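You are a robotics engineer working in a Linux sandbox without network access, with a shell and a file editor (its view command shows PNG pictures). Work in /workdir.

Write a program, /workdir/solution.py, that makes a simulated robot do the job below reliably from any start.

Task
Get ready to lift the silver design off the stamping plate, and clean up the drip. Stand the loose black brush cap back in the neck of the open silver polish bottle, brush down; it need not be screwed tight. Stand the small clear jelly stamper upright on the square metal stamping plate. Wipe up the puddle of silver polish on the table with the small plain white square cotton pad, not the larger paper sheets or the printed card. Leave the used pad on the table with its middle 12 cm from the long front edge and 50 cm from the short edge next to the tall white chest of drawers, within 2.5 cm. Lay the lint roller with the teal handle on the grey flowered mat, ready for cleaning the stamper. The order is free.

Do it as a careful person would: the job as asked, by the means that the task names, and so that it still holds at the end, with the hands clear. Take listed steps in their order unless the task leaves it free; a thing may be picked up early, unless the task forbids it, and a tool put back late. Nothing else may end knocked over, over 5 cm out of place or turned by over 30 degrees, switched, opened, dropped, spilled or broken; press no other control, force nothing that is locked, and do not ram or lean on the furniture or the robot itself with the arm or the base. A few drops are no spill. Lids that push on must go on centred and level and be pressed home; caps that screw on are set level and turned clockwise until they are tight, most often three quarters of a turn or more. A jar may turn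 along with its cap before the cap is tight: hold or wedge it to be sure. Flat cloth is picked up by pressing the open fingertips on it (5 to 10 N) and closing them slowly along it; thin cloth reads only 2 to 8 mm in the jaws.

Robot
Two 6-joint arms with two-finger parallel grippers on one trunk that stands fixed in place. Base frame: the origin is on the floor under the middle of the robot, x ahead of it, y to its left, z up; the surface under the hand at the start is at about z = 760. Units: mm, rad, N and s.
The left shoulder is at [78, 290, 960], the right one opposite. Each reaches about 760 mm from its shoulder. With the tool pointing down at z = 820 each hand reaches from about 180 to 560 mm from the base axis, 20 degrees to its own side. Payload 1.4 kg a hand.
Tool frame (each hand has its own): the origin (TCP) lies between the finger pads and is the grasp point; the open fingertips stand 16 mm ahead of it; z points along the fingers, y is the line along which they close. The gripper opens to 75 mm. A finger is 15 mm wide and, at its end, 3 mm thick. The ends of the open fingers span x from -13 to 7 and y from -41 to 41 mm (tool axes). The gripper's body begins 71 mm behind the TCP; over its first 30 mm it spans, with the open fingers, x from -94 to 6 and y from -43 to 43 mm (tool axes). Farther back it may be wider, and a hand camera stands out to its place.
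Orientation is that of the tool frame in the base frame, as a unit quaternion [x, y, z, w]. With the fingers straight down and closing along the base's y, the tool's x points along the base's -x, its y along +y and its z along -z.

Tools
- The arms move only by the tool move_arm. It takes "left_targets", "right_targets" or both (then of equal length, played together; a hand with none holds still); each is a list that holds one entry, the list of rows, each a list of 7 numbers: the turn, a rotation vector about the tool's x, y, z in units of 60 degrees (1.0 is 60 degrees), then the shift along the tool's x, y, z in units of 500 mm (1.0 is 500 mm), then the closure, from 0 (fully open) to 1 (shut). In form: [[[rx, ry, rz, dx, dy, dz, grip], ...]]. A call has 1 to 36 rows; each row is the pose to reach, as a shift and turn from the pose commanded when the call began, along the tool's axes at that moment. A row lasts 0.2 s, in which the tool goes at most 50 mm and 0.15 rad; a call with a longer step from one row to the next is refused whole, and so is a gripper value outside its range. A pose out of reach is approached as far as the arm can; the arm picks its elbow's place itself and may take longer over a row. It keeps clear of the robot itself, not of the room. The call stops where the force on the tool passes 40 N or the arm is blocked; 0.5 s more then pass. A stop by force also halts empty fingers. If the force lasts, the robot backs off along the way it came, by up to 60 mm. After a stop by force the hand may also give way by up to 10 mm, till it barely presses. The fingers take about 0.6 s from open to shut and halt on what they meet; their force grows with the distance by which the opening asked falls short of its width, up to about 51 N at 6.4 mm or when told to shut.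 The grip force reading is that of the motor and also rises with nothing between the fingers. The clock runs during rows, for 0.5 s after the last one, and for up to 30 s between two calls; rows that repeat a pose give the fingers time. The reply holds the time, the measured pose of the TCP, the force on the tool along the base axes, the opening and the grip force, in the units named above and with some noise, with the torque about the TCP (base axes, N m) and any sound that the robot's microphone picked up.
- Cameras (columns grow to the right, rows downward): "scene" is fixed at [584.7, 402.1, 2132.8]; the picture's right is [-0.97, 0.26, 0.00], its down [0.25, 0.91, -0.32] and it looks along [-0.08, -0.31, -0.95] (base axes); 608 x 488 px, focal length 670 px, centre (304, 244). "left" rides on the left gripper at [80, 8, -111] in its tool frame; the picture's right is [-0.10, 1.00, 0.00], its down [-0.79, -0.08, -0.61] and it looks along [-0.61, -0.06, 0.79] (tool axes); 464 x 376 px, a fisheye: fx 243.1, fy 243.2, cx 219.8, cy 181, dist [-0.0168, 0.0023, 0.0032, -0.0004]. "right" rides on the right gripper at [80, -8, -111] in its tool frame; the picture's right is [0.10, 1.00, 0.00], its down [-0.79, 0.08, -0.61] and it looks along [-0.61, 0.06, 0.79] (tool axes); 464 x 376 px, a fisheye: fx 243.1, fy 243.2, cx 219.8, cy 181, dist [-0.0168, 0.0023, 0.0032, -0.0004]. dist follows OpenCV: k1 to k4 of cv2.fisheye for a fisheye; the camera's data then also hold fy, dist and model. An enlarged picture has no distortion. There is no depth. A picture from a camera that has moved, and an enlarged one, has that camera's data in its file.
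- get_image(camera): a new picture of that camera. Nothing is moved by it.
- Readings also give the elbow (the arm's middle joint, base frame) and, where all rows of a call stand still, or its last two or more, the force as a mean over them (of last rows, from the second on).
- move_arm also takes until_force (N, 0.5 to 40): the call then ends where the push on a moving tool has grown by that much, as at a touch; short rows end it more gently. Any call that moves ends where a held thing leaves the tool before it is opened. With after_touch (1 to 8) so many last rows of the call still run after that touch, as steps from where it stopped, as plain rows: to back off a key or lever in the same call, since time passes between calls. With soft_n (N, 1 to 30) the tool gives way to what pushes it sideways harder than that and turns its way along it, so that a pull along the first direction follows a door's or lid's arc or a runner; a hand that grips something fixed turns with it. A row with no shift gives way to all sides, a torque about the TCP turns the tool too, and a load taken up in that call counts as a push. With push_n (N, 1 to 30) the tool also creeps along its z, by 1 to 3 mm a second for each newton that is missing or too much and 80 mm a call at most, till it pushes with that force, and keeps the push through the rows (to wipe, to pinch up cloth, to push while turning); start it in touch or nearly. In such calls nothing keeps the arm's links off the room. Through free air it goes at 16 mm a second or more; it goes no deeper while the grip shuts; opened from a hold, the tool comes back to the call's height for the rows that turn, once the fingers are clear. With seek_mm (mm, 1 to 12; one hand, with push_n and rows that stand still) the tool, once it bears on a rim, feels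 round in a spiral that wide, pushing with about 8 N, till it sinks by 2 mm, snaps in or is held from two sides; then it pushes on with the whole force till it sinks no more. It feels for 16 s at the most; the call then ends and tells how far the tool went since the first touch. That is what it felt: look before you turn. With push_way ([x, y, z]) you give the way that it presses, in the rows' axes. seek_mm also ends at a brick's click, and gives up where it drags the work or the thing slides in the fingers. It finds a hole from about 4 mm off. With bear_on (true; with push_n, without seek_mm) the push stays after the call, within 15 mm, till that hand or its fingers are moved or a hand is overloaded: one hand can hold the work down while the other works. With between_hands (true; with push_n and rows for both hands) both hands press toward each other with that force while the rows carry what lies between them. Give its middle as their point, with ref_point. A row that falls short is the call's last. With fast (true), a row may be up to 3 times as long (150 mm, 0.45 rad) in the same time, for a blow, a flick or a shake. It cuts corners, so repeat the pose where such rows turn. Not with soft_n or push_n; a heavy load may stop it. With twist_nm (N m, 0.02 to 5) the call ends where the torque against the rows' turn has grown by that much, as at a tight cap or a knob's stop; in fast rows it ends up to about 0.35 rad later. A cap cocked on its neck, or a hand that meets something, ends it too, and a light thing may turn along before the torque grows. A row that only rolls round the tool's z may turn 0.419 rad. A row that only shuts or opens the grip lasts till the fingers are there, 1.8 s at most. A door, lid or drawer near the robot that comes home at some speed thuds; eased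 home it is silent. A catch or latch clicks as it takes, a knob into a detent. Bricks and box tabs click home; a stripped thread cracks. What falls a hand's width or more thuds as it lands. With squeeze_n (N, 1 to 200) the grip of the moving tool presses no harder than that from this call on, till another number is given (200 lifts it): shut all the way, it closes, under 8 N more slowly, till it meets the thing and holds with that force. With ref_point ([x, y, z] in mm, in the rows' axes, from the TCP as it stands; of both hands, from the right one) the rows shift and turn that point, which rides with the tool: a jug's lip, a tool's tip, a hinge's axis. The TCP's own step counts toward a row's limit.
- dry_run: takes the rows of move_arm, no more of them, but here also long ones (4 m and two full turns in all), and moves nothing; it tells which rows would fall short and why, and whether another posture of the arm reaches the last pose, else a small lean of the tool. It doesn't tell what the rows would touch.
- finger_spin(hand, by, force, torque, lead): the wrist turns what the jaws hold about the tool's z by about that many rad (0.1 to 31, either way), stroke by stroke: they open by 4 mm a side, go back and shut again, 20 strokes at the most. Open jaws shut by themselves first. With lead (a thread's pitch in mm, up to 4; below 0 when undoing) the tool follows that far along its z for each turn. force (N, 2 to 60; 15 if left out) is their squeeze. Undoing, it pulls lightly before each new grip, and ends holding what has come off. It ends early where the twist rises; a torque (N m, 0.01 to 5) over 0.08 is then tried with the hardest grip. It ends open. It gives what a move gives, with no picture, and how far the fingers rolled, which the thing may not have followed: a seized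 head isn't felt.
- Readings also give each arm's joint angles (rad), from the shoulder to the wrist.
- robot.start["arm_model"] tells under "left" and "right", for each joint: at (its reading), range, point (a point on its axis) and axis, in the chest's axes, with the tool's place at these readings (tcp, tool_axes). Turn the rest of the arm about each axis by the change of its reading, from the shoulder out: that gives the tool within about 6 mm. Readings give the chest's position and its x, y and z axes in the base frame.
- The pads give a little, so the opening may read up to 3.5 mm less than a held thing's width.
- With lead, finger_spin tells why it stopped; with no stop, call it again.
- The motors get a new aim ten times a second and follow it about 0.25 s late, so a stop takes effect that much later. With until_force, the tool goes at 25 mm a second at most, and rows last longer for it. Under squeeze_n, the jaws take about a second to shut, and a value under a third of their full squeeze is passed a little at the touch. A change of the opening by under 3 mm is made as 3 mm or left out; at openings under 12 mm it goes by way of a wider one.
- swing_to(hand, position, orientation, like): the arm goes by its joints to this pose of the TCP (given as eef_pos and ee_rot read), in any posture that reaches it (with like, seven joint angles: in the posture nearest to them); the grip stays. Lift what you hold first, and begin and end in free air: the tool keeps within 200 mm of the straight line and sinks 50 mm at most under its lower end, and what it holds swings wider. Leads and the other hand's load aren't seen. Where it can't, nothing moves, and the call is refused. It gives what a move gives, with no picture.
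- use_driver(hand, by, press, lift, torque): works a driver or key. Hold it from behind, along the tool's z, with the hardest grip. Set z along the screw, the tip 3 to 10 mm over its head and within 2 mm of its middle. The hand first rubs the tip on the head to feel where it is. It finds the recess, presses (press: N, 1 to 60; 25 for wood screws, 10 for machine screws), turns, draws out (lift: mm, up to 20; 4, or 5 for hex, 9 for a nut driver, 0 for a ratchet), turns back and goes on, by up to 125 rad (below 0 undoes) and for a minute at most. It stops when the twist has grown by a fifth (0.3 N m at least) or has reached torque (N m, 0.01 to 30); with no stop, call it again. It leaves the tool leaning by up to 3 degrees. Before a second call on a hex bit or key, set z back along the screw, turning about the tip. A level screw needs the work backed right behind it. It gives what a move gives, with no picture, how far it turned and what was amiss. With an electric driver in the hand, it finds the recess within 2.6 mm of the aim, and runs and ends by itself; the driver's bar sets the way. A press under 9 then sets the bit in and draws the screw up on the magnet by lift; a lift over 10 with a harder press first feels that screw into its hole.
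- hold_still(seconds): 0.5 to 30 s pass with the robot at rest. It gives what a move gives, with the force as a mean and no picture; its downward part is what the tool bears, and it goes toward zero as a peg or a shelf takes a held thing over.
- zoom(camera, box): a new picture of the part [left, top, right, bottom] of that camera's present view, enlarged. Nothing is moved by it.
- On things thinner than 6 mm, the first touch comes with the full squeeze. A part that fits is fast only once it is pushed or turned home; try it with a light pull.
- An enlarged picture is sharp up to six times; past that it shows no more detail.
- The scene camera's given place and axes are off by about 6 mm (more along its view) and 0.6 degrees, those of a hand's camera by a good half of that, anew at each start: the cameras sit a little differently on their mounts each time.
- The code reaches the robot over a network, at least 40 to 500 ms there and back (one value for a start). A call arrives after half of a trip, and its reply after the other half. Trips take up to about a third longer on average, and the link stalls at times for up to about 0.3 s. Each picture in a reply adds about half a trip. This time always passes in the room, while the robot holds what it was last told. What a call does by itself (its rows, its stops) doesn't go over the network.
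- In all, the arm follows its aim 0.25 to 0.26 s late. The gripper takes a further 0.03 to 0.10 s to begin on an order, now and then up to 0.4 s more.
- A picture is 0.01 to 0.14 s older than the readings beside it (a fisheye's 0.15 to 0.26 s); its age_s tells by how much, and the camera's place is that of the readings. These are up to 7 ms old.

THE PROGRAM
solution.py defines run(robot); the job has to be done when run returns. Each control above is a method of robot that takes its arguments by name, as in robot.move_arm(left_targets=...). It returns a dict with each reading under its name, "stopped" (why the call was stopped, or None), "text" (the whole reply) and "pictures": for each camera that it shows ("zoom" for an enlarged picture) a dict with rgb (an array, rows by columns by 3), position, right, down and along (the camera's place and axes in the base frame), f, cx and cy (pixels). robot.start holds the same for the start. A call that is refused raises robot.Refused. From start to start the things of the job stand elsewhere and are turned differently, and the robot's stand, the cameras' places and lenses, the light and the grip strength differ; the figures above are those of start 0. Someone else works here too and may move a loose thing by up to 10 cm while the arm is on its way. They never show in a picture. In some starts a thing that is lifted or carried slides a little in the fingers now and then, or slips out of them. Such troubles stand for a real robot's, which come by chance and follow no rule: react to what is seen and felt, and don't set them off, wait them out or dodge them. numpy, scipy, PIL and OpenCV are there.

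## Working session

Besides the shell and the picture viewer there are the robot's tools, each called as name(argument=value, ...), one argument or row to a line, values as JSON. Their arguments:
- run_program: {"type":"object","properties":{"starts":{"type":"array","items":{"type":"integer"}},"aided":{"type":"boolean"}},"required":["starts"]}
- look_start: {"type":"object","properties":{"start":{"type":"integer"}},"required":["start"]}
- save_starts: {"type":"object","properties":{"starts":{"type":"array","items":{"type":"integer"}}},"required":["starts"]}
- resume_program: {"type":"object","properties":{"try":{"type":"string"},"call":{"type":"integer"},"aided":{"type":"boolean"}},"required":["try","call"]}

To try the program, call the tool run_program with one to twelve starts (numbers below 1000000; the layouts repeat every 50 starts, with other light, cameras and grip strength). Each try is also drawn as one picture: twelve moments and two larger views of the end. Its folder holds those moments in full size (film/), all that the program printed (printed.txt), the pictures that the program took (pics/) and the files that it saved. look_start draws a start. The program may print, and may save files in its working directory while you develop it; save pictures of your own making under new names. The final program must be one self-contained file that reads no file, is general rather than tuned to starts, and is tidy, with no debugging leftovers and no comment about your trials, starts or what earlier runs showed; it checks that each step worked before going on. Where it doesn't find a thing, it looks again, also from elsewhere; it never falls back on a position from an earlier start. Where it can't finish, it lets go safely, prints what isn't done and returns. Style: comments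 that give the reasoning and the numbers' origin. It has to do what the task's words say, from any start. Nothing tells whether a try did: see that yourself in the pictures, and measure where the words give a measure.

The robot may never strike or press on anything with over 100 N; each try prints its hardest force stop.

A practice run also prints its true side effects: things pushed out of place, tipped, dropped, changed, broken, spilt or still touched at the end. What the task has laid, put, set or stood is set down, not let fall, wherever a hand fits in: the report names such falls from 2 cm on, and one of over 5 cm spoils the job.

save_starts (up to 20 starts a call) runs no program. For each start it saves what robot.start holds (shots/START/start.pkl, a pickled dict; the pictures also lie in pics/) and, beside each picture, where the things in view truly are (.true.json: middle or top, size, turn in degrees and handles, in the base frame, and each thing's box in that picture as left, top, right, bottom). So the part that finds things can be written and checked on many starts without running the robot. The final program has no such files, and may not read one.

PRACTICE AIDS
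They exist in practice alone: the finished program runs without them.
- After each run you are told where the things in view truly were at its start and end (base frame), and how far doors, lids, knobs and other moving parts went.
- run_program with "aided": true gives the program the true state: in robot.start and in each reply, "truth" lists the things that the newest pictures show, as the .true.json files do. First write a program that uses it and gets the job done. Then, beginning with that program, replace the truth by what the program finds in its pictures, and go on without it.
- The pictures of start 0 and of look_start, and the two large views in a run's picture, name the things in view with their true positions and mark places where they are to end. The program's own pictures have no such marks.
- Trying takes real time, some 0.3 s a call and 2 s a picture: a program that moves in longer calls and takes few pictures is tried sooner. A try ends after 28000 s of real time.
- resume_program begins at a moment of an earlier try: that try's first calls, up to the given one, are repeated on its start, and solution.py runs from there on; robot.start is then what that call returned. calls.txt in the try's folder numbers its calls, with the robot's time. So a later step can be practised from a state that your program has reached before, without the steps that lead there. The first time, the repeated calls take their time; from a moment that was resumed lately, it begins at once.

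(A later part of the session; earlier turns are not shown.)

run_program(
  starts=[1,4,6,9,13,19],
  aided=true,
)

```text
start 1: the program crashed; ended at 65 s after 44 calls; force stops 0; side effects: none; picture: runs/028_start1/film.png
truly, at the start (base frame, mm): polish brush cap middle [591.0, 35.0, 770.0], turned 32.0 degrees; silver stamping polish middle [506.0, 38.0, 785.0], turned 76.0 degrees; jelly stamper middle [612.0, 233.0, 784.0], turned 47.0 degrees; penguin stamping plate middle [589.0, 62.0, 762.0], turned 126.0 degrees; cotton pad middle [350.0, -100.0, 761.0], its own corners [[319.0, -77.0, 761.0], [327.0, -131.0, 761.0], [381.0, -123.0, 761.0], [373.0, -69.0, 761.0]], 100% lying open; table front strip top [305.0, 50.0, 760.0], turned -90.0 degrees; lint roller middle [381.0, 378.0, 783.0], turned -129.0 degrees; flowered work mat middle [598.0, 50.0, 761.0], turned -90.0 degrees; practice nail on the grey stand middle [483.0, 165.0, 778.0], turned -78.0 degrees; sticky roll middle [349.0, 338.0, 783.0], turned to -0.0 degrees (shut 0.0, open 360.0); practice nail on the white stand middle [490.0, 220.0, 778.0], turned -95.0 degrees; polish brush cap middle [505.0, -205.0, 798.0], turned -115.0 degrees; blue stamping polish middle [505.0, -205.0, 783.0], turned -115.0 degrees; practice nail on the pink stand middle [500.0, 305.0, 777.0], turned -86.0 degrees; practice nail on the black stand middle [550.0, 225.0, 778.0], turned -104.0 degrees; polish brush cap middle [515.0, -265.0, 798.0], turned -101.0 degrees
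truly, at the end (base frame, mm): polish brush cap middle [591.0, 35.0, 770.0], turned 32.0 degrees; silver stamping polish middle [506.0, 38.0, 785.0], turned 76.0 degrees; jelly stamper middle [612.0, 233.0, 784.0], turned 47.0 degrees; penguin stamping plate middle [589.0, 62.0, 762.0], turned 126.0 degrees; cotton pad middle [350.0, -100.0, 761.0], its own corners [[319.0, -77.0, 761.0], [327.0, -131.0, 761.0], [381.0, -123.0, 761.0], [373.0, -69.0, 761.0]], 100% lying open; table front strip top [305.0, 50.0, 760.0], turned -90.0 degrees; lint roller middle [381.0, 378.0, 783.0], turned -129.0 degrees; flowered work mat middle [598.0, 50.0, 761.0], turned -90.0 degrees; sticky roll middle [349.0, 338.0, 783.0], turned to -0.0 degrees (shut 0.0, open 360.0)
truly, parts that move: sticky roll turns from 0 (shut) to 360 (open) degrees: -0 at the start, -0 to -0 on the way, -0 at the end; jelly stamper head slides from 0 (shut) to 4 (open) mm: -0 at the start, -0 to -0 on the way, -0 at the end
Traceback (most recent call last):
  File "/workdir/exp5.py", line 29, in run
    measure('0');v=VARIANT[s];print(v)
    ~~~~~~~^^^^^
  File "/workdir/exp5.py", line 12, in measure
    p,R=a.pose();a.shift(p+30*UP,R);a.swing([a.solve(p+130*UP,R)[0]]);a.park()
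                                    ~~~~~~~^^^^^^^^^^^^^^^^^^^^^^^^^^
  File "/tmp/built_5353.py", line 652, in swing
    self.play(self.rows(stations, step) + [self.forward(q) for q in ending], opening)
    ~~~~~~~~~^^^^^^^^^^^^^^^^^^^^^^^^^^^^^^^^^^^^^^^^^^^^^^^^^^^^^^^^^^^^^^^^^^^^^^^^
  File "/tmp/built_5353.py", line 626, in play
    self.reply = self.robot.move_arm(**{self.side + "_targets": [np.array(rows).tolist()]}, **options)
                 ~~~~~~~~~~~~~~~~~~~^^^^^^^^^^^^^^^^^^^^^^^^^^^^^^^^^^^^^^^^^^^^^^^^^^^^^^^^^^^^^^^^^^
  File "/workdir/dev.py", line 18, in call
    r=getattr(s.r,name)(**kw);s.n+=1;s.last=r;pickle.dump((name,kw,strip(r)),s.f);s.f.flush();return r
Refused: row 4 steps farther than a row can; nothing moved

start 4: the program crashed; ended at 80 s after 36 calls; force stops 0; side effects: none; picture: runs/028_start4/film.png
truly, at the start (base frame, mm): polish brush cap middle [591.0, -15.0, 770.0], turned 32.0 degrees; silver stamping polish middle [530.0, -147.0, 785.0], turned -17.0 degrees; jelly stamper middle [720.0, 177.0, 784.0], turned 75.0 degrees; penguin stamping plate middle [589.0, 12.0, 762.0], turned 126.0 degrees; cotton pad middle [350.0, -150.0, 761.0], its own corners [[319.0, -127.0, 761.0], [327.0, -181.0, 761.0], [381.0, -173.0, 761.0], [373.0, -119.0, 761.0]], 100% lying open; table front strip top [305.0, 0.0, 760.0], turned -90.0 degrees; lint roller middle [358.0, 186.0, 783.0], turned 73.0 degrees; flowered work mat middle [598.0, 0.0, 761.0], turned -90.0 degrees; sticky roll middle [373.0, 236.0, 783.0], turned to -0.0 degrees (shut 0.0, open 360.0); practice nail on the grey stand middle [483.0, 115.0, 778.0], turned -78.0 degrees; practice nail on the white stand middle [490.0, 170.0, 778.0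], turned -95.0 degrees; polish brush cap middle [505.0, -255.0, 798.0], turned -115.0 degrees; blue stamping polish middle [505.0, -255.0, 783.0], turned -115.0 degrees; practice nail on the pink stand middle [500.0, 255.0, 777.0], turned -86.0 degrees; polish brush cap middle [515.0, -315.0, 798.0], turned -101.0 degrees; practice nail on the black stand middle [550.0, 175.0, 778.0], turned -104.0 degrees
truly, at the end (base frame, mm): polish brush cap middle [591.0, -15.0, 770.0], turned 32.0 degrees; silver stamping polish middle [530.0, -147.0, 785.0], turned -17.0 degrees; jelly stamper middle [720.0, 177.0, 784.0], turned 75.0 degrees; penguin stamping plate middle [589.0, 12.0, 762.0], turned 126.0 degrees; cotton pad middle [350.0, -150.0, 761.0], its own corners [[319.0, -127.0, 761.0], [327.0, -181.0, 761.0], [381.0, -173.0, 761.0], [373.0, -119.0, 761.0]], 100% lying open; table front strip top [305.0, 0.0, 760.0], turned -90.0 degrees; lint roller middle [358.0, 186.0, 783.0], turned 73.0 degrees; flowered work mat middle [598.0, 0.0, 761.0], turned -90.0 degrees; sticky roll middle [373.0, 236.0, 783.0], turned to -0.0 degrees (shut 0.0, open 360.0)
truly, parts that move: sticky roll turns from 0 (shut) to 360 (open) degrees: -0 at the start, -0 to -0 on the way, -0 at the end
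Traceback (most recent call last):
  File "/workdir/exp5.py", line 29, in run
    measure('0');v=VARIANT[s];print(v)
    ~~~~~~~^^^^^
  File "/workdir/exp5.py", line 12, in measure
    p,R=a.pose();a.shift(p+30*UP,R);a.swing([a.solve(p+130*UP,R)[0]]);a.park()
                                    ~~~~~~~^^^^^^^^^^^^^^^^^^^^^^^^^^
  File "/tmp/built_5320.py", line 652, in swing
    self.play(self.rows(stations, step) + [self.forward(q) for q in ending], opening)
    ~~~~~~~~~^^^^^^^^^^^^^^^^^^^^^^^^^^^^^^^^^^^^^^^^^^^^^^^^^^^^^^^^^^^^^^^^^^^^^^^^
  File "/tmp/built_5320.py", line 626, in play
    self.reply = self.robot.move_arm(**{self.side + "_targets": [np.array(rows).tolist()]}, **options)
                 ~~~~~~~~~~~~~~~~~~~^^^^^^^^^^^^^^^^^^^^^^^^^^^^^^^^^^^^^^^^^^^^^^^^^^^^^^^^^^^^^^^^^^
  File "/workdir/dev.py", line 18, in call
    r=getattr(s.r,name)(**kw);s.n+=1;s.last=r;pickle.dump((name,kw,strip(r)),s.f);s.f.flush();return r
Refused: row 4 steps farther than a row can; nothing moved

start 6: the program crashed; ended at 79 s after 44 calls; force stops 0; side effects: none; picture: runs/028_start6/film.png
truly, at the start (base frame, mm): polish brush cap middle [591.0, 35.0, 770.0], turned 32.0 degrees; silver stamping polish middle [516.0, 60.0, 785.0], turned 91.0 degrees; jelly stamper middle [595.0, 154.0, 784.0], turned -146.0 degrees; penguin stamping plate middle [589.0, 62.0, 762.0], turned 126.0 degrees; cotton pad middle [350.0, -100.0, 761.0], its own corners [[319.0, -77.0, 761.0], [327.0, -131.0, 761.0], [381.0, -123.0, 761.0], [373.0, -69.0, 761.0]], 100% lying open; table front strip top [305.0, 50.0, 760.0], turned -90.0 degrees; lint roller middle [353.0, 393.0, 783.0], turned -154.0 degrees; flowered work mat middle [598.0, 50.0, 761.0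], turned -90.0 degrees; sticky roll middle [306.0, 370.0, 783.0], turned to -0.0 degrees (shut 0.0, open 360.0); practice nail on the white stand middle [490.0, 220.0, 778.0], turned -95.0 degrees; practice nail on the grey stand middle [483.0, 165.0, 778.0], turned -78.0 degrees; practice nail on the pink stand middle [500.0, 305.0, 777.0], turned -86.0 degrees; practice nail on the yellow stand middle [505.0, 365.0, 777.0], turned -68.0 degrees; practice nail on the black stand middle [550.0, 225.0, 778.0], turned -104.0 degrees; practice nail on the green stand middle [560.0, 305.0, 777.0], turned -77.0 degrees; jelly stamper head middle [595.0, 154.0, 813.0], slid to -0.0 (shut 0.0, open 4.0)
truly, at the end (base frame, mm): polish brush cap middle [591.0, 35.0, 770.0], turned 32.0 degrees; silver stamping polish middle [516.0, 60.0, 785.0], turned 91.0 degrees; jelly stamper middle [595.0, 154.0, 784.0], turned -146.0 degrees; penguin stamping plate middle [589.0, 62.0, 762.0], turned 126.0 degrees; cotton pad middle [350.0, -100.0, 761.0], its own corners [[319.0, -77.0, 761.0], [327.0, -131.0, 761.0], [381.0, -123.0, 761.0], [373.0, -69.0, 761.0]], 100% lying open; table front strip top [305.0, 50.0, 760.0], turned -90.0 degrees; lint roller middle [353.0, 393.0, 783.0], turned -154.0 degrees; flowered work mat middle [598.0, 50.0, 761.0], turned -90.0 degrees; sticky roll middle [306.0, 370.0, 783.0], turned to -0.0 degrees (shut 0.0, open 360.0)
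truly, parts that move: sticky roll turns from 0 (shut) to 360 (open) degrees: -0 at the start, -0 to -0 on the way, -0 at the end; jelly stamper head slides from 0 (shut) to 4 (open) mm: -0 at the start, -0 to -0 on the way, -0 at the end
Traceback (most recent call last):
  File "/workdir/exp5.py", line 29, in run
    measure('0');v=VARIANT[s];print(v)
    ~~~~~~~^^^^^
  File "/workdir/exp5.py", line 12, in measure
    p,R=a.pose();a.shift(p+30*UP,R);a.swing([a.solve(p+130*UP,R)[0]]);a.park()
                                    ~~~~~~~^^^^^^^^^^^^^^^^^^^^^^^^^^
  File "/tmp/built_5333.py", line 652, in swing
    self.play(self.rows(stations, step) + [self.forward(q) for q in ending], opening)
    ~~~~~~~~~^^^^^^^^^^^^^^^^^^^^^^^^^^^^^^^^^^^^^^^^^^^^^^^^^^^^^^^^^^^^^^^^^^^^^^^^
  File "/tmp/built_5333.py", line 626, in play
    self.reply = self.robot.move_arm(**{self.side + "_targets": [np.array(rows).tolist()]}, **options)
                 ~~~~~~~~~~~~~~~~~~~^^^^^^^^^^^^^^^^^^^^^^^^^^^^^^^^^^^^^^^^^^^^^^^^^^^^^^^^^^^^^^^^^^
  File "/workdir/dev.py", line 18, in call
    r=getattr(s.r,name)(**kw);s.n+=1;s.last=r;pickle.dump((name,kw,strip(r)),s.f);s.f.flush();return r
Refused: row 4 steps farther than a row can; nothing moved

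start 9: the program crashed; ended at 67 s after 36 calls; force stops 0; side effects: none; picture: runs/028_start9/film.png
truly, at the start (base frame, mm): polish brush cap middle [591.0, 35.0, 770.0], turned 32.0 degrees; silver stamping polish middle [497.0, 64.0, 785.0], turned -37.0 degrees; jelly stamper middle [633.0, 139.0, 784.0], turned -161.0 degrees; penguin stamping plate middle [589.0, 62.0, 762.0], turned 126.0 degrees; cotton pad middle [350.0, -100.0, 761.0], its own corners [[319.0, -77.0, 761.0], [327.0, -131.0, 761.0], [381.0, -123.0, 761.0], [373.0, -69.0, 761.0]], 100% lying open; table front strip top [305.0, 50.0, 760.0], turned -90.0 degrees; lint roller middle [339.0, 461.0, 783.0], turned 3.0 degrees; flowered work mat middle [598.0, 50.0, 761.0], turned -90.0 degrees; practice nail on the grey stand middle [483.0, 165.0, 778.0], turned -78.0 degrees; practice nail on the white stand middle [490.0, 220.0, 778.0], turned -95.0 degrees; practice nail on the pink stand middle [500.0, 305.0, 777.0], turned -86.0 degrees; polish brush cap middle [505.0, -205.0, 798.0], turned -115.0 degrees; practice nail on the black stand middle [550.0, 225.0, 778.0], turned -104.0 degrees; blue stamping polish middle [505.0, -205.0, 783.0], turned -115.0 degrees; practice nail on the yellow stand middle [505.0, 365.0, 777.0], turned -68.0 degrees; sticky roll middle [390.0, 463.0, 783.0], turned to -0.0 degrees (shut 0.0, open 360.0)
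truly, at the end (base frame, mm): polish brush cap middle [591.0, 35.0, 770.0], turned 32.0 degrees; silver stamping polish middle [497.0, 64.0, 785.0], turned -37.0 degrees; jelly stamper middle [633.0, 139.0, 784.0], turned -161.0 degrees; penguin stamping plate middle [589.0, 62.0, 762.0], turned 126.0 degrees; cotton pad middle [350.0, -100.0, 761.0], its own corners [[319.0, -77.0, 761.0], [327.0, -131.0, 761.0], [381.0, -123.0, 761.0], [373.0, -69.0, 761.0]], 100% lying open; table front strip top [305.0, 50.0, 760.0], turned -90.0 degrees; lint roller middle [339.0, 461.0, 783.0], turned 3.0 degrees; flowered work mat middle [598.0, 50.0, 761.0], turned -90.0 degrees; sticky roll middle [390.0, 463.0, 783.0], turned to -0.0 degrees (shut 0.0, open 360.0)
truly, parts that move: sticky roll turns from 0 (shut) to 360 (open) degrees: -0 at the start, -0 to -0 on the way, -0 at the end; jelly stamper head slides from 0 (shut) to 4 (open) mm: -0 at the start, -0 to -0 on the way, -0 at the end
Traceback (most recent call last):
  File "/workdir/exp5.py", line 29, in run
    measure('0');v=VARIANT[s];print(v)
    ~~~~~~~^^^^^
  File "/workdir/exp5.py", line 12, in measure
    p,R=a.pose();a.shift(p+30*UP,R);a.swing([a.solve(p+130*UP,R)[0]]);a.park()
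                                    ~~~~~~~^^^^^^^^^^^^^^^^^^^^^^^^^^
  File "/tmp/built_5330.py", line 652, in swing
    self.play(self.rows(stations, step) + [self.forward(q) for q in ending], opening)
    ~~~~~~~~~^^^^^^^^^^^^^^^^^^^^^^^^^^^^^^^^^^^^^^^^^^^^^^^^^^^^^^^^^^^^^^^^^^^^^^^^
  File "/tmp/built_5330.py", line 626, in play
    self.reply = self.robot.move_arm(**{self.side + "_targets": [np.array(rows).tolist()]}, **options)
                 ~~~~~~~~~~~~~~~~~~~^^^^^^^^^^^^^^^^^^^^^^^^^^^^^^^^^^^^^^^^^^^^^^^^^^^^^^^^^^^^^^^^^^
  File "/workdir/dev.py", line 18, in call
    r=getattr(s.r,name)(**kw);s.n+=1;s.last=r;pickle.dump((name,kw,strip(r)),s.f);s.f.flush();return r
Refused: row 4 steps farther than a row can; nothing moved

start 13: the program crashed; ended at 65 s after 38 calls; force stops 0; side effects: none; picture: runs/028_start13/film.png
truly, at the start (base frame, mm): polish brush cap middle [591.0, 35.0, 770.0], turned 32.0 degrees; silver stamping polish middle [498.0, -122.0, 785.0], turned -55.0 degrees; jelly stamper middle [663.0, 157.0, 784.0], turned -100.0 degrees; penguin stamping plate middle [589.0, 62.0, 762.0], turned 126.0 degrees; cotton pad middle [350.0, -100.0, 761.0], its own corners [[319.0, -77.0, 761.0], [327.0, -131.0, 761.0], [381.0, -123.0, 761.0], [373.0, -69.0, 761.0]], 100% lying open; table front strip top [305.0, 50.0, 760.0], turned -90.0 degrees; lint roller middle [345.0, 330.0, 783.0], turned -165.0 degrees; flowered work mat middle [598.0, 50.0, 761.0], turned -90.0 degrees; sticky roll middle [295.0, 316.0, 783.0], turned to -0.0 degrees (shut 0.0, open 360.0); polish brush cap middle [505.0, -205.0, 798.0], turned -115.0 degrees; blue stamping polish middle [505.0, -205.0, 783.0], turned -115.0 degrees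; polish brush cap middle [515.0, -265.0, 798.0], turned -101.0 degrees; practice nail on the grey stand middle [483.0, 165.0, 778.0], turned -78.0 degrees; practice nail on the white stand middle [490.0, 220.0, 778.0], turned -95.0 degrees; white stamping polish middle [515.0, -265.0, 783.0], turned -101.0 degrees; polish brush cap middle [575.0, -210.0, 798.0], turned -87.0 degrees
truly, at the end (base frame, mm): polish brush cap middle [591.0, 35.0, 770.0], turned 32.0 degrees; silver stamping polish middle [498.0, -122.0, 785.0], turned -55.0 degrees; jelly stamper middle [663.0, 157.0, 784.0], turned -100.0 degrees; penguin stamping plate middle [589.0, 62.0, 762.0], turned 126.0 degrees; cotton pad middle [350.0, -100.0, 761.0], its own corners [[319.0, -77.0, 761.0], [327.0, -131.0, 761.0], [381.0, -123.0, 761.0], [373.0, -69.0, 761.0]], 100% lying open; table front strip top [305.0, 50.0, 760.0], turned -90.0 degrees; lint roller middle [345.0, 330.0, 783.0], turned -165.0 degrees; flowered work mat middle [598.0, 50.0, 761.0], turned -90.0 degrees; sticky roll middle [295.0, 316.0, 783.0], turned to -0.0 degrees (shut 0.0, open 360.0)
truly, parts that move: sticky roll turns from 0 (shut) to 360 (open) degrees: -0 at the start, -0 to -0 on the way, -0 at the end; jelly stamper head slides from 0 (shut) to 4 (open) mm: -0 at the start, -0 to -0 on the way, -0 at the end
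Traceback (most recent call last):
  File "/workdir/exp5.py", line 29, in run
    measure('0');v=VARIANT[s];print(v)
    ~~~~~~~^^^^^
  File "/workdir/exp5.py", line 12, in measure
    p,R=a.pose();a.shift(p+30*UP,R);a.swing([a.solve(p+130*UP,R)[0]]);a.park()
                                    ~~~~~~~^^^^^^^^^^^^^^^^^^^^^^^^^^
  File "/tmp/built_5323.py", line 652, in swing
    self.play(self.rows(stations, step) + [self.forward(q) for q in ending], opening)
    ~~~~~~~~~^^^^^^^^^^^^^^^^^^^^^^^^^^^^^^^^^^^^^^^^^^^^^^^^^^^^^^^^^^^^^^^^^^^^^^^^
  File "/tmp/built_5323.py", line 626, in play
    self.reply = self.robot.move_arm(**{self.side + "_targets": [np.array(rows).tolist()]}, **options)
                 ~~~~~~~~~~~~~~~~~~~^^^^^^^^^^^^^^^^^^^^^^^^^^^^^^^^^^^^^^^^^^^^^^^^^^^^^^^^^^^^^^^^^^
  File "/workdir/dev.py", line 18, in call
    r=getattr(s.r,name)(**kw);s.n+=1;s.last=r;pickle.dump((name,kw,strip(r)),s.f);s.f.flush();return r
Refused: row 4 steps farther than a row can; nothing moved

start 19: the program crashed; ended at 67 s after 47 calls; force stops 0; side effects: none; picture: runs/028_start19/film.png
truly, at the start (base frame, mm): polish brush cap middle [591.0, -15.0, 770.0], turned 32.0 degrees; silver stamping polish middle [531.0, -102.0, 785.0], turned 47.0 degrees; jelly stamper middle [539.0, 105.0, 784.0], turned -112.0 degrees; penguin stamping plate middle [589.0, 12.0, 762.0], turned 126.0 degrees; cotton pad middle [350.0, -150.0, 761.0], its own corners [[319.0, -127.0, 761.0], [327.0, -181.0, 761.0], [381.0, -173.0, 761.0], [373.0, -119.0, 761.0]], 100% lying open; table front strip top [305.0, 0.0, 760.0], turned -90.0 degrees; lint roller middle [331.0, 259.0, 783.0], turned 119.0 degrees; flowered work mat middle [598.0, 0.0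, 761.0], turned -90.0 degrees; sticky roll middle [306.0, 304.0, 783.0], turned to -0.0 degrees (shut 0.0, open 360.0); polish brush cap middle [505.0, -255.0, 798.0], turned -115.0 degrees; practice nail on the grey stand middle [483.0, 115.0, 778.0], turned -78.0 degrees; practice nail on the white stand middle [490.0, 170.0, 778.0], turned -95.0 degrees; jelly stamper head middle [539.0, 105.0, 813.0], slid to -0.0 (shut 0.0, open 4.0); blue stamping polish middle [505.0, -255.0, 783.0], turned -115.0 degrees; practice nail on the pink stand middle [500.0, 255.0, 777.0], turned -86.0 degrees; polish brush cap middle [515.0, -315.0, 798.0], turned -101.0 degrees
truly, at the end (base frame, mm): polish brush cap middle [591.0, -15.0, 770.0], turned 32.0 degrees; silver stamping polish middle [531.0, -102.0, 785.0], turned 47.0 degrees; jelly stamper middle [539.0, 105.0, 784.0], turned -112.0 degrees; penguin stamping plate middle [589.0, 12.0, 762.0], turned 126.0 degrees; cotton pad middle [350.0, -150.0, 761.0], its own corners [[319.0, -127.0, 761.0], [327.0, -181.0, 761.0], [381.0, -173.0, 761.0], [373.0, -119.0, 761.0]], 100% lying open; table front strip top [305.0, 0.0, 760.0], turned -90.0 degrees; lint roller middle [331.0, 259.0, 783.0], turned 119.0 degrees; flowered work mat middle [598.0, 0.0, 761.0], turned -90.0 degrees; sticky roll middle [306.0, 304.0, 783.0], turned to -0.0 degrees (shut 0.0, open 360.0)
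truly, parts that move: sticky roll turns from 0 (shut) to 360 (open) degrees: -0 at the start, -0 to -0 on the way, -0 at the end; jelly stamper head slides from 0 (shut) to 4 (open) mm: -0 at the start, -0 to -0 on the way, -0 at the end
Traceback (most recent call last):
  File "/workdir/exp5.py", line 29, in run
    measure('0');v=VARIANT[s];print(v)
    ~~~~~~~^^^^^
  File "/workdir/exp5.py", line 12, in measure
    p,R=a.pose();a.shift(p+30*UP,R);a.swing([a.solve(p+130*UP,R)[0]]);a.park()
                                    ~~~~~~~^^^^^^^^^^^^^^^^^^^^^^^^^^
  File "/tmp/built_5346.py", line 652, in swing
    self.play(self.rows(stations, step) + [self.forward(q) for q in ending], opening)
    ~~~~~~~~~^^^^^^^^^^^^^^^^^^^^^^^^^^^^^^^^^^^^^^^^^^^^^^^^^^^^^^^^^^^^^^^^^^^^^^^^
  File "/tmp/built_5346.py", line 626, in play
    self.reply = self.robot.move_arm(**{self.side + "_targets": [np.array(rows).tolist()]}, **options)
                 ~~~~~~~~~~~~~~~~~~~^^^^^^^^^^^^^^^^^^^^^^^^^^^^^^^^^^^^^^^^^^^^^^^^^^^^^^^^^^^^^^^^^^
  File "/workdir/dev.py", line 18, in call
    r=getattr(s.r,name)(**kw);s.n+=1;s.last=r;pickle.dump((name,kw,strip(r)),s.f);s.f.flush();return r
Refused: row 4 steps farther than a row can; nothing moved
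```

```bash
cd /workdir; ls; wc -l src/*; cat src/a_core.py src/b_outline.py
```

```text
__pycache__
both.sh
data.py
dev.py
devrun.py
exp1.py
exp2.py
exp3.py
exp4.py
exp5.py
feas.py
kin0.py
lay.py
lib.py
loc0.py
ov.py
pics
runs
shots
show.py
side.py
solution.py
src
start0
t1.py
t10.py
t11.py
t12.py
t13.py
t14.py
t15.py
t16.py
t17.py
t18.py
t19.py
t2.py
t20.py
t21.py
t22.py
t23.py
t24.py
t25.py
t3.py
t4.py
t5.py
t6.py
t7.py
t8.py
t9.py
tools.py
v
vis0.py
  308 src/a_core.py
  125 src/b_outline.py
  261 src/c_arm.py
   95 src/d_plan.py
  183 src/e_things.py
  134 src/f_survey.py
  307 src/g_errand.py
  262 src/h_job.py
 1675 total
import contextlib
import copy

import cv2
import numpy as np
from scipy import ndimage
from scipy.optimize import least_squares
from scipy.spatial.transform import Rotation

# All lengths are mm, in the base frame. The things' sizes were measured in enlarged pictures.
TABLE_Z = 760.0
MAT_Z = 761.0
MAT_HALF = np.array([142.5, 210.0])
UP = np.array([0.0, 0.0, 1.0])


class Trouble(Exception):
    """A step did not work out; the caller may look again and retry."""


# ---------------------------------------------------------------- geometry

def turn(axis, angle):
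    return Rotation.from_rotvec(np.multiply.outer(angle, np.eye(3)[axis])).as_matrix()


def heading(angle):
    return np.stack([np.cos(angle), np.sin(angle), np.zeros_like(angle)], -1)


def unit(v):
    return v / np.linalg.norm(v, axis=-1, keepdims=True)


def rotvec(R):
    return Rotation.from_matrix(R).as_rotvec()


def spin(v):
    return Rotation.from_rotvec(v).as_matrix()


def at_height(p, z):
    return np.array([p[0], p[1], z], float)


def combinations(*values):
    return [a.ravel() for a in np.meshgrid(*values, indexing="ij")]


def leaning(azimuth, lean):
    """Tool axes with the fingers leaning from straight down toward an azimuth, closing level."""
    return turn(2, azimuth) @ turn(1, np.pi - lean)


def grid(centre, half, step, yaw=0.0):
    """Points of a level rectangle; rows run along its own x, columns along its y."""
    x, y = (np.arange(-h, h + step / 2, step) for h in half)
    R = turn(2, yaw)
    return centre + x[:, None, None] * R[:, 0] + y[None, :, None] * R[:, 1]


def corners(centre, half, yaw=0.0):
    signs = np.array([[1, 1], [1, -1], [-1, -1], [-1, 1]])
    return centre + (signs * half) @ turn(2, yaw)[:, :2].T


def grey(rgb):
    return cv2.cvtColor(rgb, cv2.COLOR_RGB2GRAY).astype(np.float32)


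def peak(values):
    """Place of the largest value along the last axis, refined by a parabola, and that value."""
    k = np.clip(values.argmax(-1), 1, values.shape[-1] - 2)[..., None]
    a, b, c = (np.take_along_axis(values, k + i, -1)[..., 0] for i in (-1, 0, 1))
    return k[..., 0] + np.clip((c - a) / np.maximum(2 * (2 * b - a - c), 1e-9), -1, 1), b


# ---------------------------------------------------------------- cameras

class View:
    """A picture and the camera that took it."""

    def __init__(self, picture):
        self.rgb = picture["rgb"]
        self.C = np.array(picture["position"], float)
        u, _, vt = np.linalg.svd(np.stack([picture[k] for k in ("right", "down", "along")], 1))
        self.R = u @ vt
        self.f = np.array([picture["f"], picture.get("fy", picture["f"])])
        self.centre = np.array([picture["cx"], picture["cy"]]) - 0.5  # arrays index pixel middles
        self.dist = picture["dist"] if picture.get("model") == "fisheye" else None
        self.size = np.array(self.rgb.shape[1::-1])

    def placed(self, C, R):
        other = copy.copy(self)
        other.C, other.R = C, R
        return other

    def nudged(self, v):
        return self.placed(self.C + v[3:6], self.R @ spin(v[:3]))

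    def _stretch(self, angle):
        return np.polyval([*self.dist[::-1], 1.0], angle * angle)

    def pixels(self, points):
        d = (np.asarray(points, float) - self.C) @ self.R
        if self.dist is None:
            return d[..., :2] / np.maximum(d[..., 2:], 1e-3) * self.f + self.centre
        r = np.hypot(d[..., :1], d[..., 1:2]) + 1e-9
        angle = np.arctan2(r, d[..., 2:])
        return d[..., :2] / r * angle * self._stretch(angle) * self.f + self.centre

    def rays(self, pixels):
        n = (np.asarray(pixels, float) - self.centre) / self.f
        if self.dist is None:
            return unit(np.concatenate([n, np.ones_like(n[..., :1])], -1)) @ self.R.T
        angle = r = np.linalg.norm(n, axis=-1, keepdims=True) + 1e-9
        for _ in range(3):
            angle = r / self._stretch(angle)
        return np.concatenate([n / r * np.sin(angle), np.cos(angle)], -1) @ self.R.T

    def hit(self, pixels, z):
        d = self.rays(pixels)
        return self.C + d * (z - self.C[2]) / np.minimum(d[..., 2:], -1e-3)

    def inset(self, points):
        """How many pixels inside the picture's frame the points fall."""
        uv = self.pixels(points)
        return np.minimum(uv, self.size - 1 - uv).min(-1)

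    def sample(self, points, image=None):
        uv = self.pixels(points).astype(np.float32)
        return cv2.remap(self.rgb if image is None else image, uv, None, cv2.INTER_LINEAR,
                         borderMode=cv2.BORDER_REPLICATE)


def mosaic(views, points):
    """Colours of a 2-D array of points, blended from overlapping views; black where unseen."""
    total = np.zeros(points.shape, np.float32)
    weight = np.zeros(points.shape[:2] + (1,), np.float32)
    for view in views:
        w = np.clip(view.inset(points), 0, 30)[..., None]
        if w.any():
            total += view.sample(points) * w
            weight += w
    return total / np.maximum(weight, 1e-6)


class SceneCamera:
    """The fixed camera. Its given place is only approximate, until the mat has refined it."""

    def __init__(self, robot):
        self.robot = robot
        self.view = View(robot.start["pictures"]["scene"])

    def picture(self):
        picture = self.robot.get_image(camera="scene")["pictures"]["scene"]
        return View(picture).placed(self.view.C, self.view.R)

    def cover(self, outline, step):
        """Enlarged pictures that together show a convex outline at about step mm a pixel."""
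        view = self.view
        uv = view.pixels(outline)
        depth = (outline.mean(0) - view.C) @ view.R[:, 2]
        size = view.size * np.clip(step * view.f[0] / depth, 1 / 6, 1)
        low = np.clip(uv.min(0), 0, view.size - size)
        high = np.clip(uv.max(0) - size, low, view.size - size)
        counts = np.ceil((high - low) / (0.95 * size)).astype(int) + 1
        views = []
        for u, v in zip(*combinations(*(np.linspace(*a) for a in zip(low, high, counts)))):
            box = np.float32([u, v] + size * np.array([[0, 0], [1, 0], [1, 1], [0, 1]]))
            if cv2.intersectConvexConvex(box, np.float32(uv))[0] > 1:
                reply = self.robot.zoom(camera="scene", box=box[[0, 2]].ravel().tolist())
                views.append(View(reply["pictures"]["zoom"]).placed(view.C, view.R))
        return views


class Mat:
    """The flowered mat: a sharp top view of it is the map by which the hands find their place."""

    STEP = 0.4

    def __init__(self, scene):
        self.scene = scene
        self._find_roughly()
        self._fit_edges(scene.cover(self.outline(30), self.STEP))
        self.points = grid(self.centre, MAT_HALF + 25, self.STEP, self.yaw)
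        self._rays = {}
        self._draw()

    def outline(self, margin=0.0):
        return corners(self.centre, MAT_HALF + margin, self.yaw)

    def local(self, points):
        return ((points - self.centre) @ turn(2, self.yaw))[..., :2]

    def refresh(self):
        self.views = self.scene.cover(self.outline(25), self.STEP)
        self._draw()

    def _draw(self):
        self.rgb = mosaic(self.views, self.points)
        self.grey = grey(self.rgb)
        seen = ndimage.minimum_filter(self.grey, 9) > 0
        self._soft = cv2.GaussianBlur(self.grey, (0, 0), 1.2) * seen

    def _find_roughly(self):
        """The rectangle of the mat's size that is darker inside than outside on all four sides."""
        view, step, best = self.scene.picture(), 4.0, (0.0,)
        nx, ny = np.round(MAT_HALF / step).astype(int)
        for yaw in np.radians(np.arange(-30, 31, 1.5)):
            points = grid(np.array([620.0, 0.0, MAT_Z]), (360, 520), step, yaw)
            shade = np.log(grey(view.sample(points)) + 5)
            score = 0.0
            for axis, half, length in ((0, nx, ny), (1, ny, nx)):
                rise = np.roll(shade, -2, axis) - np.roll(shade, 2, axis)
                for side in (1, -1):
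                    edge = ndimage.uniform_filter1d(np.clip(side * rise, -0.4, 0.4), 2 * length, 1 - axis)
                    score = score + np.roll(edge, -side * half, axis) / 4
            k = np.unravel_index(score.argmax(), score.shape)
            best = max(best, (score[k], yaw, points[k]), key=lambda b: b[0])
        if best[0] < 0.12:
            raise Trouble("the mat is not in sight")
        _, self.yaw, self.centre = best

    def _fit_edges(self, views):
        """Four straight edges of known length fix the camera's height and lean over the table."""
        given, centre, yaw = self.scene.view, self.centre, self.yaw
        v = np.zeros(9)

        def errors(v, edges):
            camera, R = given.nudged(v), turn(2, yaw + v[8])
            off = [((camera.hit(uv, MAT_Z) - centre - [v[6], v[7], 0]) @ R)[:, axis] - place
                   for axis, place, uv in edges]
            return np.concatenate(off + [v[:3] / 0.06, v[3:6] / 50])  # the given place, weakly

        for reach in (12, 3, 1.5):
            edges, camera = [], given.nudged(v)
            self.views = [view.placed(camera.C, camera.R) for view in views]
            for axis, side in ((0, 1), (0, -1), (1, 1), (1, -1)):
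                along = np.arange(20 - MAT_HALF[1 - axis], MAT_HALF[1 - axis] - 20, 3.0)
                out = side * turn(2, self.yaw)[:, axis]
                line = self.centre + MAT_HALF[axis] * out + along[:, None] * turn(2, self.yaw)[:, 1 - axis]
                shade = grey(mosaic(self.views, line[:, None] + np.arange(-reach, reach, 0.2)[:, None] * out))
                k, rise = peak(ndimage.gaussian_filter1d(shade, 2, axis=1, order=1))
                good = (rise > 2) & (shade.min(1) > 0)
                found = line + (0.2 * k - reach)[:, None] * out
                edges.append((axis, side * MAT_HALF[axis], camera.pixels(found[good])))
            fit = least_squares(errors, v, args=(edges,), loss="cauchy", f_scale=reach / 10,
                                x_scale=[0.001] * 3 + [1] * 5 + [0.001])
            v = fit.x
            self.centre, self.yaw = centre + [v[6], v[7], 0], yaw + v[8]
        if (np.abs(fit.fun) < 0.3).sum() < 150:
            raise Trouble("the mat's edges are not clear")
        self.scene.view = camera = given.nudged(v)
        self.views = [view.placed(camera.C, camera.R) for view in views]

    def _expected(self, view):
        """The map as a camera would see it, and where it is known."""
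        key = (*view.f, *view.centre)
        if key not in self._rays:
            u, v = ((np.arange(2 * n) + 0.5) / 2 - 0.5 for n in view.size)
            self._rays[key] = (view.rays(np.stack(np.meshgrid(u, v), -1)) @ view.R).astype(np.float32)
        d = self._rays[key] @ (view.R.T @ turn(2, self.yaw)).astype(np.float32)
        start = self.local(view.C) - self.local(self.points[0, 0])
        place = (start + d[..., :2] * ((MAT_Z - view.C[2]) / np.minimum(d[..., 2:], -1e-3))) / self.STEP
        image = cv2.remap(self._soft, place[..., ::-1].astype(np.float32), None, cv2.INTER_LINEAR)
        image, known = (cv2.resize(a, tuple(view.size), interpolation=cv2.INTER_AREA)
                        for a in (image, np.float32(image > 0)))
        return image, known > 0.99

    def _matches(self, view, shade, reach, half):
        """Map points and the pixels at which the patches round them are really seen."""
        expected, known = self._expected(view)
        known = ndimage.minimum_filter(known, 2 * half + 1, mode="constant")
        padded = cv2.copyMakeBorder(shade, *[reach] * 4, cv2.BORDER_REPLICATE)
        pairs = []
        for y, x in np.argwhere(known[::half, ::half]) * half:
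            patch = expected[y - half:y + half + 1, x - half:x + half + 1]
            if patch.std() < 8:
                continue
            window = padded[y - half:y + half + 1 + 2 * reach, x - half:x + half + 1 + 2 * reach]
            fit = cv2.matchTemplate(window, patch, cv2.TM_CCOEFF_NORMED)
            _, best, _, (i, j) = cv2.minMaxLoc(fit)
            if best > 0.65 and 0 < min(i, j) and max(i, j) < 2 * reach:
                pairs.append((x, y, x + peak(fit[j])[0] - reach, y + peak(fit[:, i])[0] - reach))
        pairs = np.array(pairs, float).reshape(-1, 4)
        return view.hit(pairs[:, :2], MAT_Z), pairs[:, 2:]

    def locate(self, view, reach):
        """A hand camera's true place, searched within reach pixels; None if the match is poor."""
        shade, v = grey(view.rgb), np.zeros(6)

        def errors(v, points, seen):
            return np.concatenate([(view.nudged(v).pixels(points) - seen).ravel(), v[:3] * 2, v[3:] / 30])

        for reach, half in ((reach, 14), (6, 10), (3, 8), (3, 8), (3, 8)):
            found, before = self._matches(view.nudged(v), shade, reach, half), v
            if len(found[0]) < 12:
                return None
            for scale in (reach / 3, reach / 10):
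                fit = least_squares(errors, v, args=found, loss="cauchy", f_scale=scale,
                                    x_scale=[0.005] * 3 + [1] * 3)
                v = fit.x
            if reach == 3 and np.abs(v - before)[3:].max() < 0.3:
                break
        good = np.linalg.norm(fit.fun[:-6].reshape(-1, 2), axis=1) < 0.6
        return view.nudged(v) if good.sum() >= 45 and good.mean() > 0.6 else None


# ---------------------------------------------------------------- outlines

class Edges:
    """The edges of a view, faint and strong alike, against which outlines are scored."""

    def __init__(self, view, blur):
        self.view = view
        shade = cv2.GaussianBlur(np.log(view.rgb.astype(np.float32) + 12), (0, 0), blur)
        gy, gx = np.gradient(shade * blur, axis=(0, 1))
        field = np.dstack([(gx * gx - gy * gy).mean(2), (2 * gx * gy).mean(2)])  # doubled angles
        energy = cv2.GaussianBlur((gx * gx + gy * gy).mean(2), (0, 0), 2 * blur)
        self.seen = seen = ndimage.minimum_filter(view.rgb.max(2), int(6 * blur)) > 0
        grain = 4 * np.percentile(energy[seen], 15) if seen.any() else 1.0
        self.field = field * (seen / (2 * energy + grain + 1e-4))[..., None].astype(np.float32)

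    def along(self, line):
        """For lines (..., points, 3): about 1 where a piece follows an edge, -1 across one."""
        uv = self.view.pixels(line).astype(np.float32)
        t = unit(uv[..., 1:, :] - uv[..., :-1, :] + np.float32(1e-6))
        middle = (uv[..., 1:, :] + uv[..., :-1, :]) / 2
        field = lookup(self.field, middle)
        return (t[..., 1] ** 2 - t[..., 0] ** 2) * field[..., 0] - 2 * t[..., 0] * t[..., 1] * field[..., 1]

    def score(self, lines):
        return np.concatenate([self.along(line) for line in lines], -1).mean(-1)


def lookup(image, uv):
    """Values of an image at any number of places; zero outside of it."""
    flat = uv.reshape(-1, 2).astype(np.float32)
    padded = np.pad(flat, ((0, 512 - len(flat) % 512), (0, 0))).reshape(-1, 512, 2)
    values = cv2.remap(image, padded, None, cv2.INTER_LINEAR)
    return values.reshape(-1, *image.shape[2:])[:len(flat)].reshape(uv.shape[:-1] + image.shape[2:])


def search(score, start, reach, step, halvings=0):
    """The parameters within reach of start that score best, on a grid and then on finer ones."""
    best, reach, step = (np.array(a, float) for a in (start, reach, step))
    counts = np.round(reach / step).astype(int)
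    for _ in range(halvings + 1):
        tried = best + np.stack(combinations(*(np.arange(-n, n + 1) for n in counts)), -1) * step
        scores = np.concatenate([score(part) for part in np.array_split(tried, len(tried) // 3000 + 1)])
        best, step, counts = tried[scores.argmax()], step / 2, np.minimum(counts, 2)
    return best, scores.max()


def arc(centre, axis, radius, eye, first=-np.pi, last=np.pi, count=33):
    """Part of a circle round an axis; the angles count from the side that faces the eye."""
    side = unit(np.cross(axis, eye - centre) + 1e-9)
    near = np.cross(side, axis)
    angles = np.linspace(first, last, count)[:, None]
    return centre[..., None, :] + radius * (np.cos(angles) * near[..., None, :] + np.sin(angles) * side[..., None, :])


def flanks(a, b, radius, eye, count=9):
    """The two straight outlines of a cylinder from a to b."""
    axis = unit(b - a)
    away = np.cross(axis, eye - a) + 1e-9
    distance = np.linalg.norm(away, axis=-1, keepdims=True)
    side, toward = away / distance, np.minimum(radius / distance, 1)
    line = a[..., None, :] + np.linspace(0, 1, count)[:, None] * (b - a)[..., None, :]
    return [line + radius * (toward * np.cross(side, axis) + s * np.sqrt(1 - toward ** 2) * side)[..., None, :]
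            for s in (1, -1)]


def polyline(vertices, count):
    """Lines through vertices (..., n, 3), each side cut into count pieces."""
    return np.concatenate([np.linspace(vertices[..., i, :], vertices[..., i + 1, :], count, endpoint=False, axis=-2)
                           for i in range(vertices.shape[-2] - 1)] + [vertices[..., -1:, :]], -2)


def disc(radius):
    return cv2.getStructuringElement(cv2.MORPH_ELLIPSE, (2 * int(radius) + 1,) * 2)


def broad(mask, radius):
    """The parts of a mask in which a disc of so many pixels fits."""
    return cv2.morphologyEx(np.uint8(mask), cv2.MORPH_OPEN, disc(radius)) > 0


class Plan(Edges):
    """Views from one place as one picture of a level rectangle, as if taken straight from above."""

    def __init__(self, views, centre, half, step, margin=0.0):
        self.points, self.step, self.z = grid(centre, np.add(half, margin), step), step, centre[2]
        eye = views[0].C
        cy, cx, f = (eye - self.points[0, 0]) / step + [0.5, 0.5, 0]
        super().__init__(View(dict(rgb=mosaic(views, self.points).astype(np.uint8), position=eye, right=[0, 1, 0],
                                   down=[1, 0, 0], along=-UP, f=f, cx=cx, cy=cy)), 1.2)
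        shade, skip = np.log(grey(self.view.rgb) + 12), int(4 / step)
        coarse, rim = shade[::skip, ::skip], int(margin / 4) + 1
        ground = ndimage.percentile_filter(coarse[rim:-rim, rim:-rim], 30, 31)  # of the 12 cm around
        self.relief = shade - cv2.resize(np.pad(ground, rim, "edge"), tuple(self.view.size))

    def blurred(self, image, mm):
        return cv2.GaussianBlur(np.float32(image), (0, 0), mm / self.step)

    def distance_to(self, mask):
        """A function that gives the level distance of points from a mask; large outside the plan."""
        nearness = np.maximum(100 - self.step * cv2.distanceTransform(np.uint8(~mask), cv2.DIST_L2, 5), 0)
        return lambda points: 100 - lookup(nearness, (points[..., 1::-1] - self.points[0, 0, 1::-1]) / self.step)

    def overhead(self, image, z):
        """An image of this plan, moved so that what is z high appears straight over its place."""
        zoom = self.zoom(z)
        warp = np.column_stack([zoom * np.eye(2), (1 - zoom) * self.view.centre])
        return cv2.warpAffine(image, warp, tuple(self.view.size), flags=cv2.INTER_LINEAR | cv2.WARP_INVERSE_MAP)

    def zoom(self, z):
        return (self.view.C[2] - self.z) / (self.view.C[2] - z)

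    def scan(self, lines):
        """Scores at every place for an outline that is given round the origin, at about one height."""
        z = np.concatenate(lines)[:, 2].mean()
        ends = [polyline(line[:, 1::-1], 8) * self.zoom(z) / self.step for line in lines]
        t = unit(np.concatenate([np.diff(e, axis=0) for e in ends]) + 1e-9)
        uv = np.round(np.concatenate([(e[1:] + e[:-1]) / 2 for e in ends])).astype(int)
        half, total = np.abs(uv).max(), 0
        for channel, weight in enumerate((t[:, 1] ** 2 - t[:, 0] ** 2, -2 * t[:, 0] * t[:, 1])):
            kernel = np.zeros((2 * half + 1,) * 2, np.float32)
            np.add.at(kernel, (uv[:, 1] + half, uv[:, 0] + half), weight / len(uv))
            total = total + cv2.filter2D(self.field[..., channel], -1, kernel, borderType=cv2.BORDER_CONSTANT)
        return self.overhead(total, z)
```

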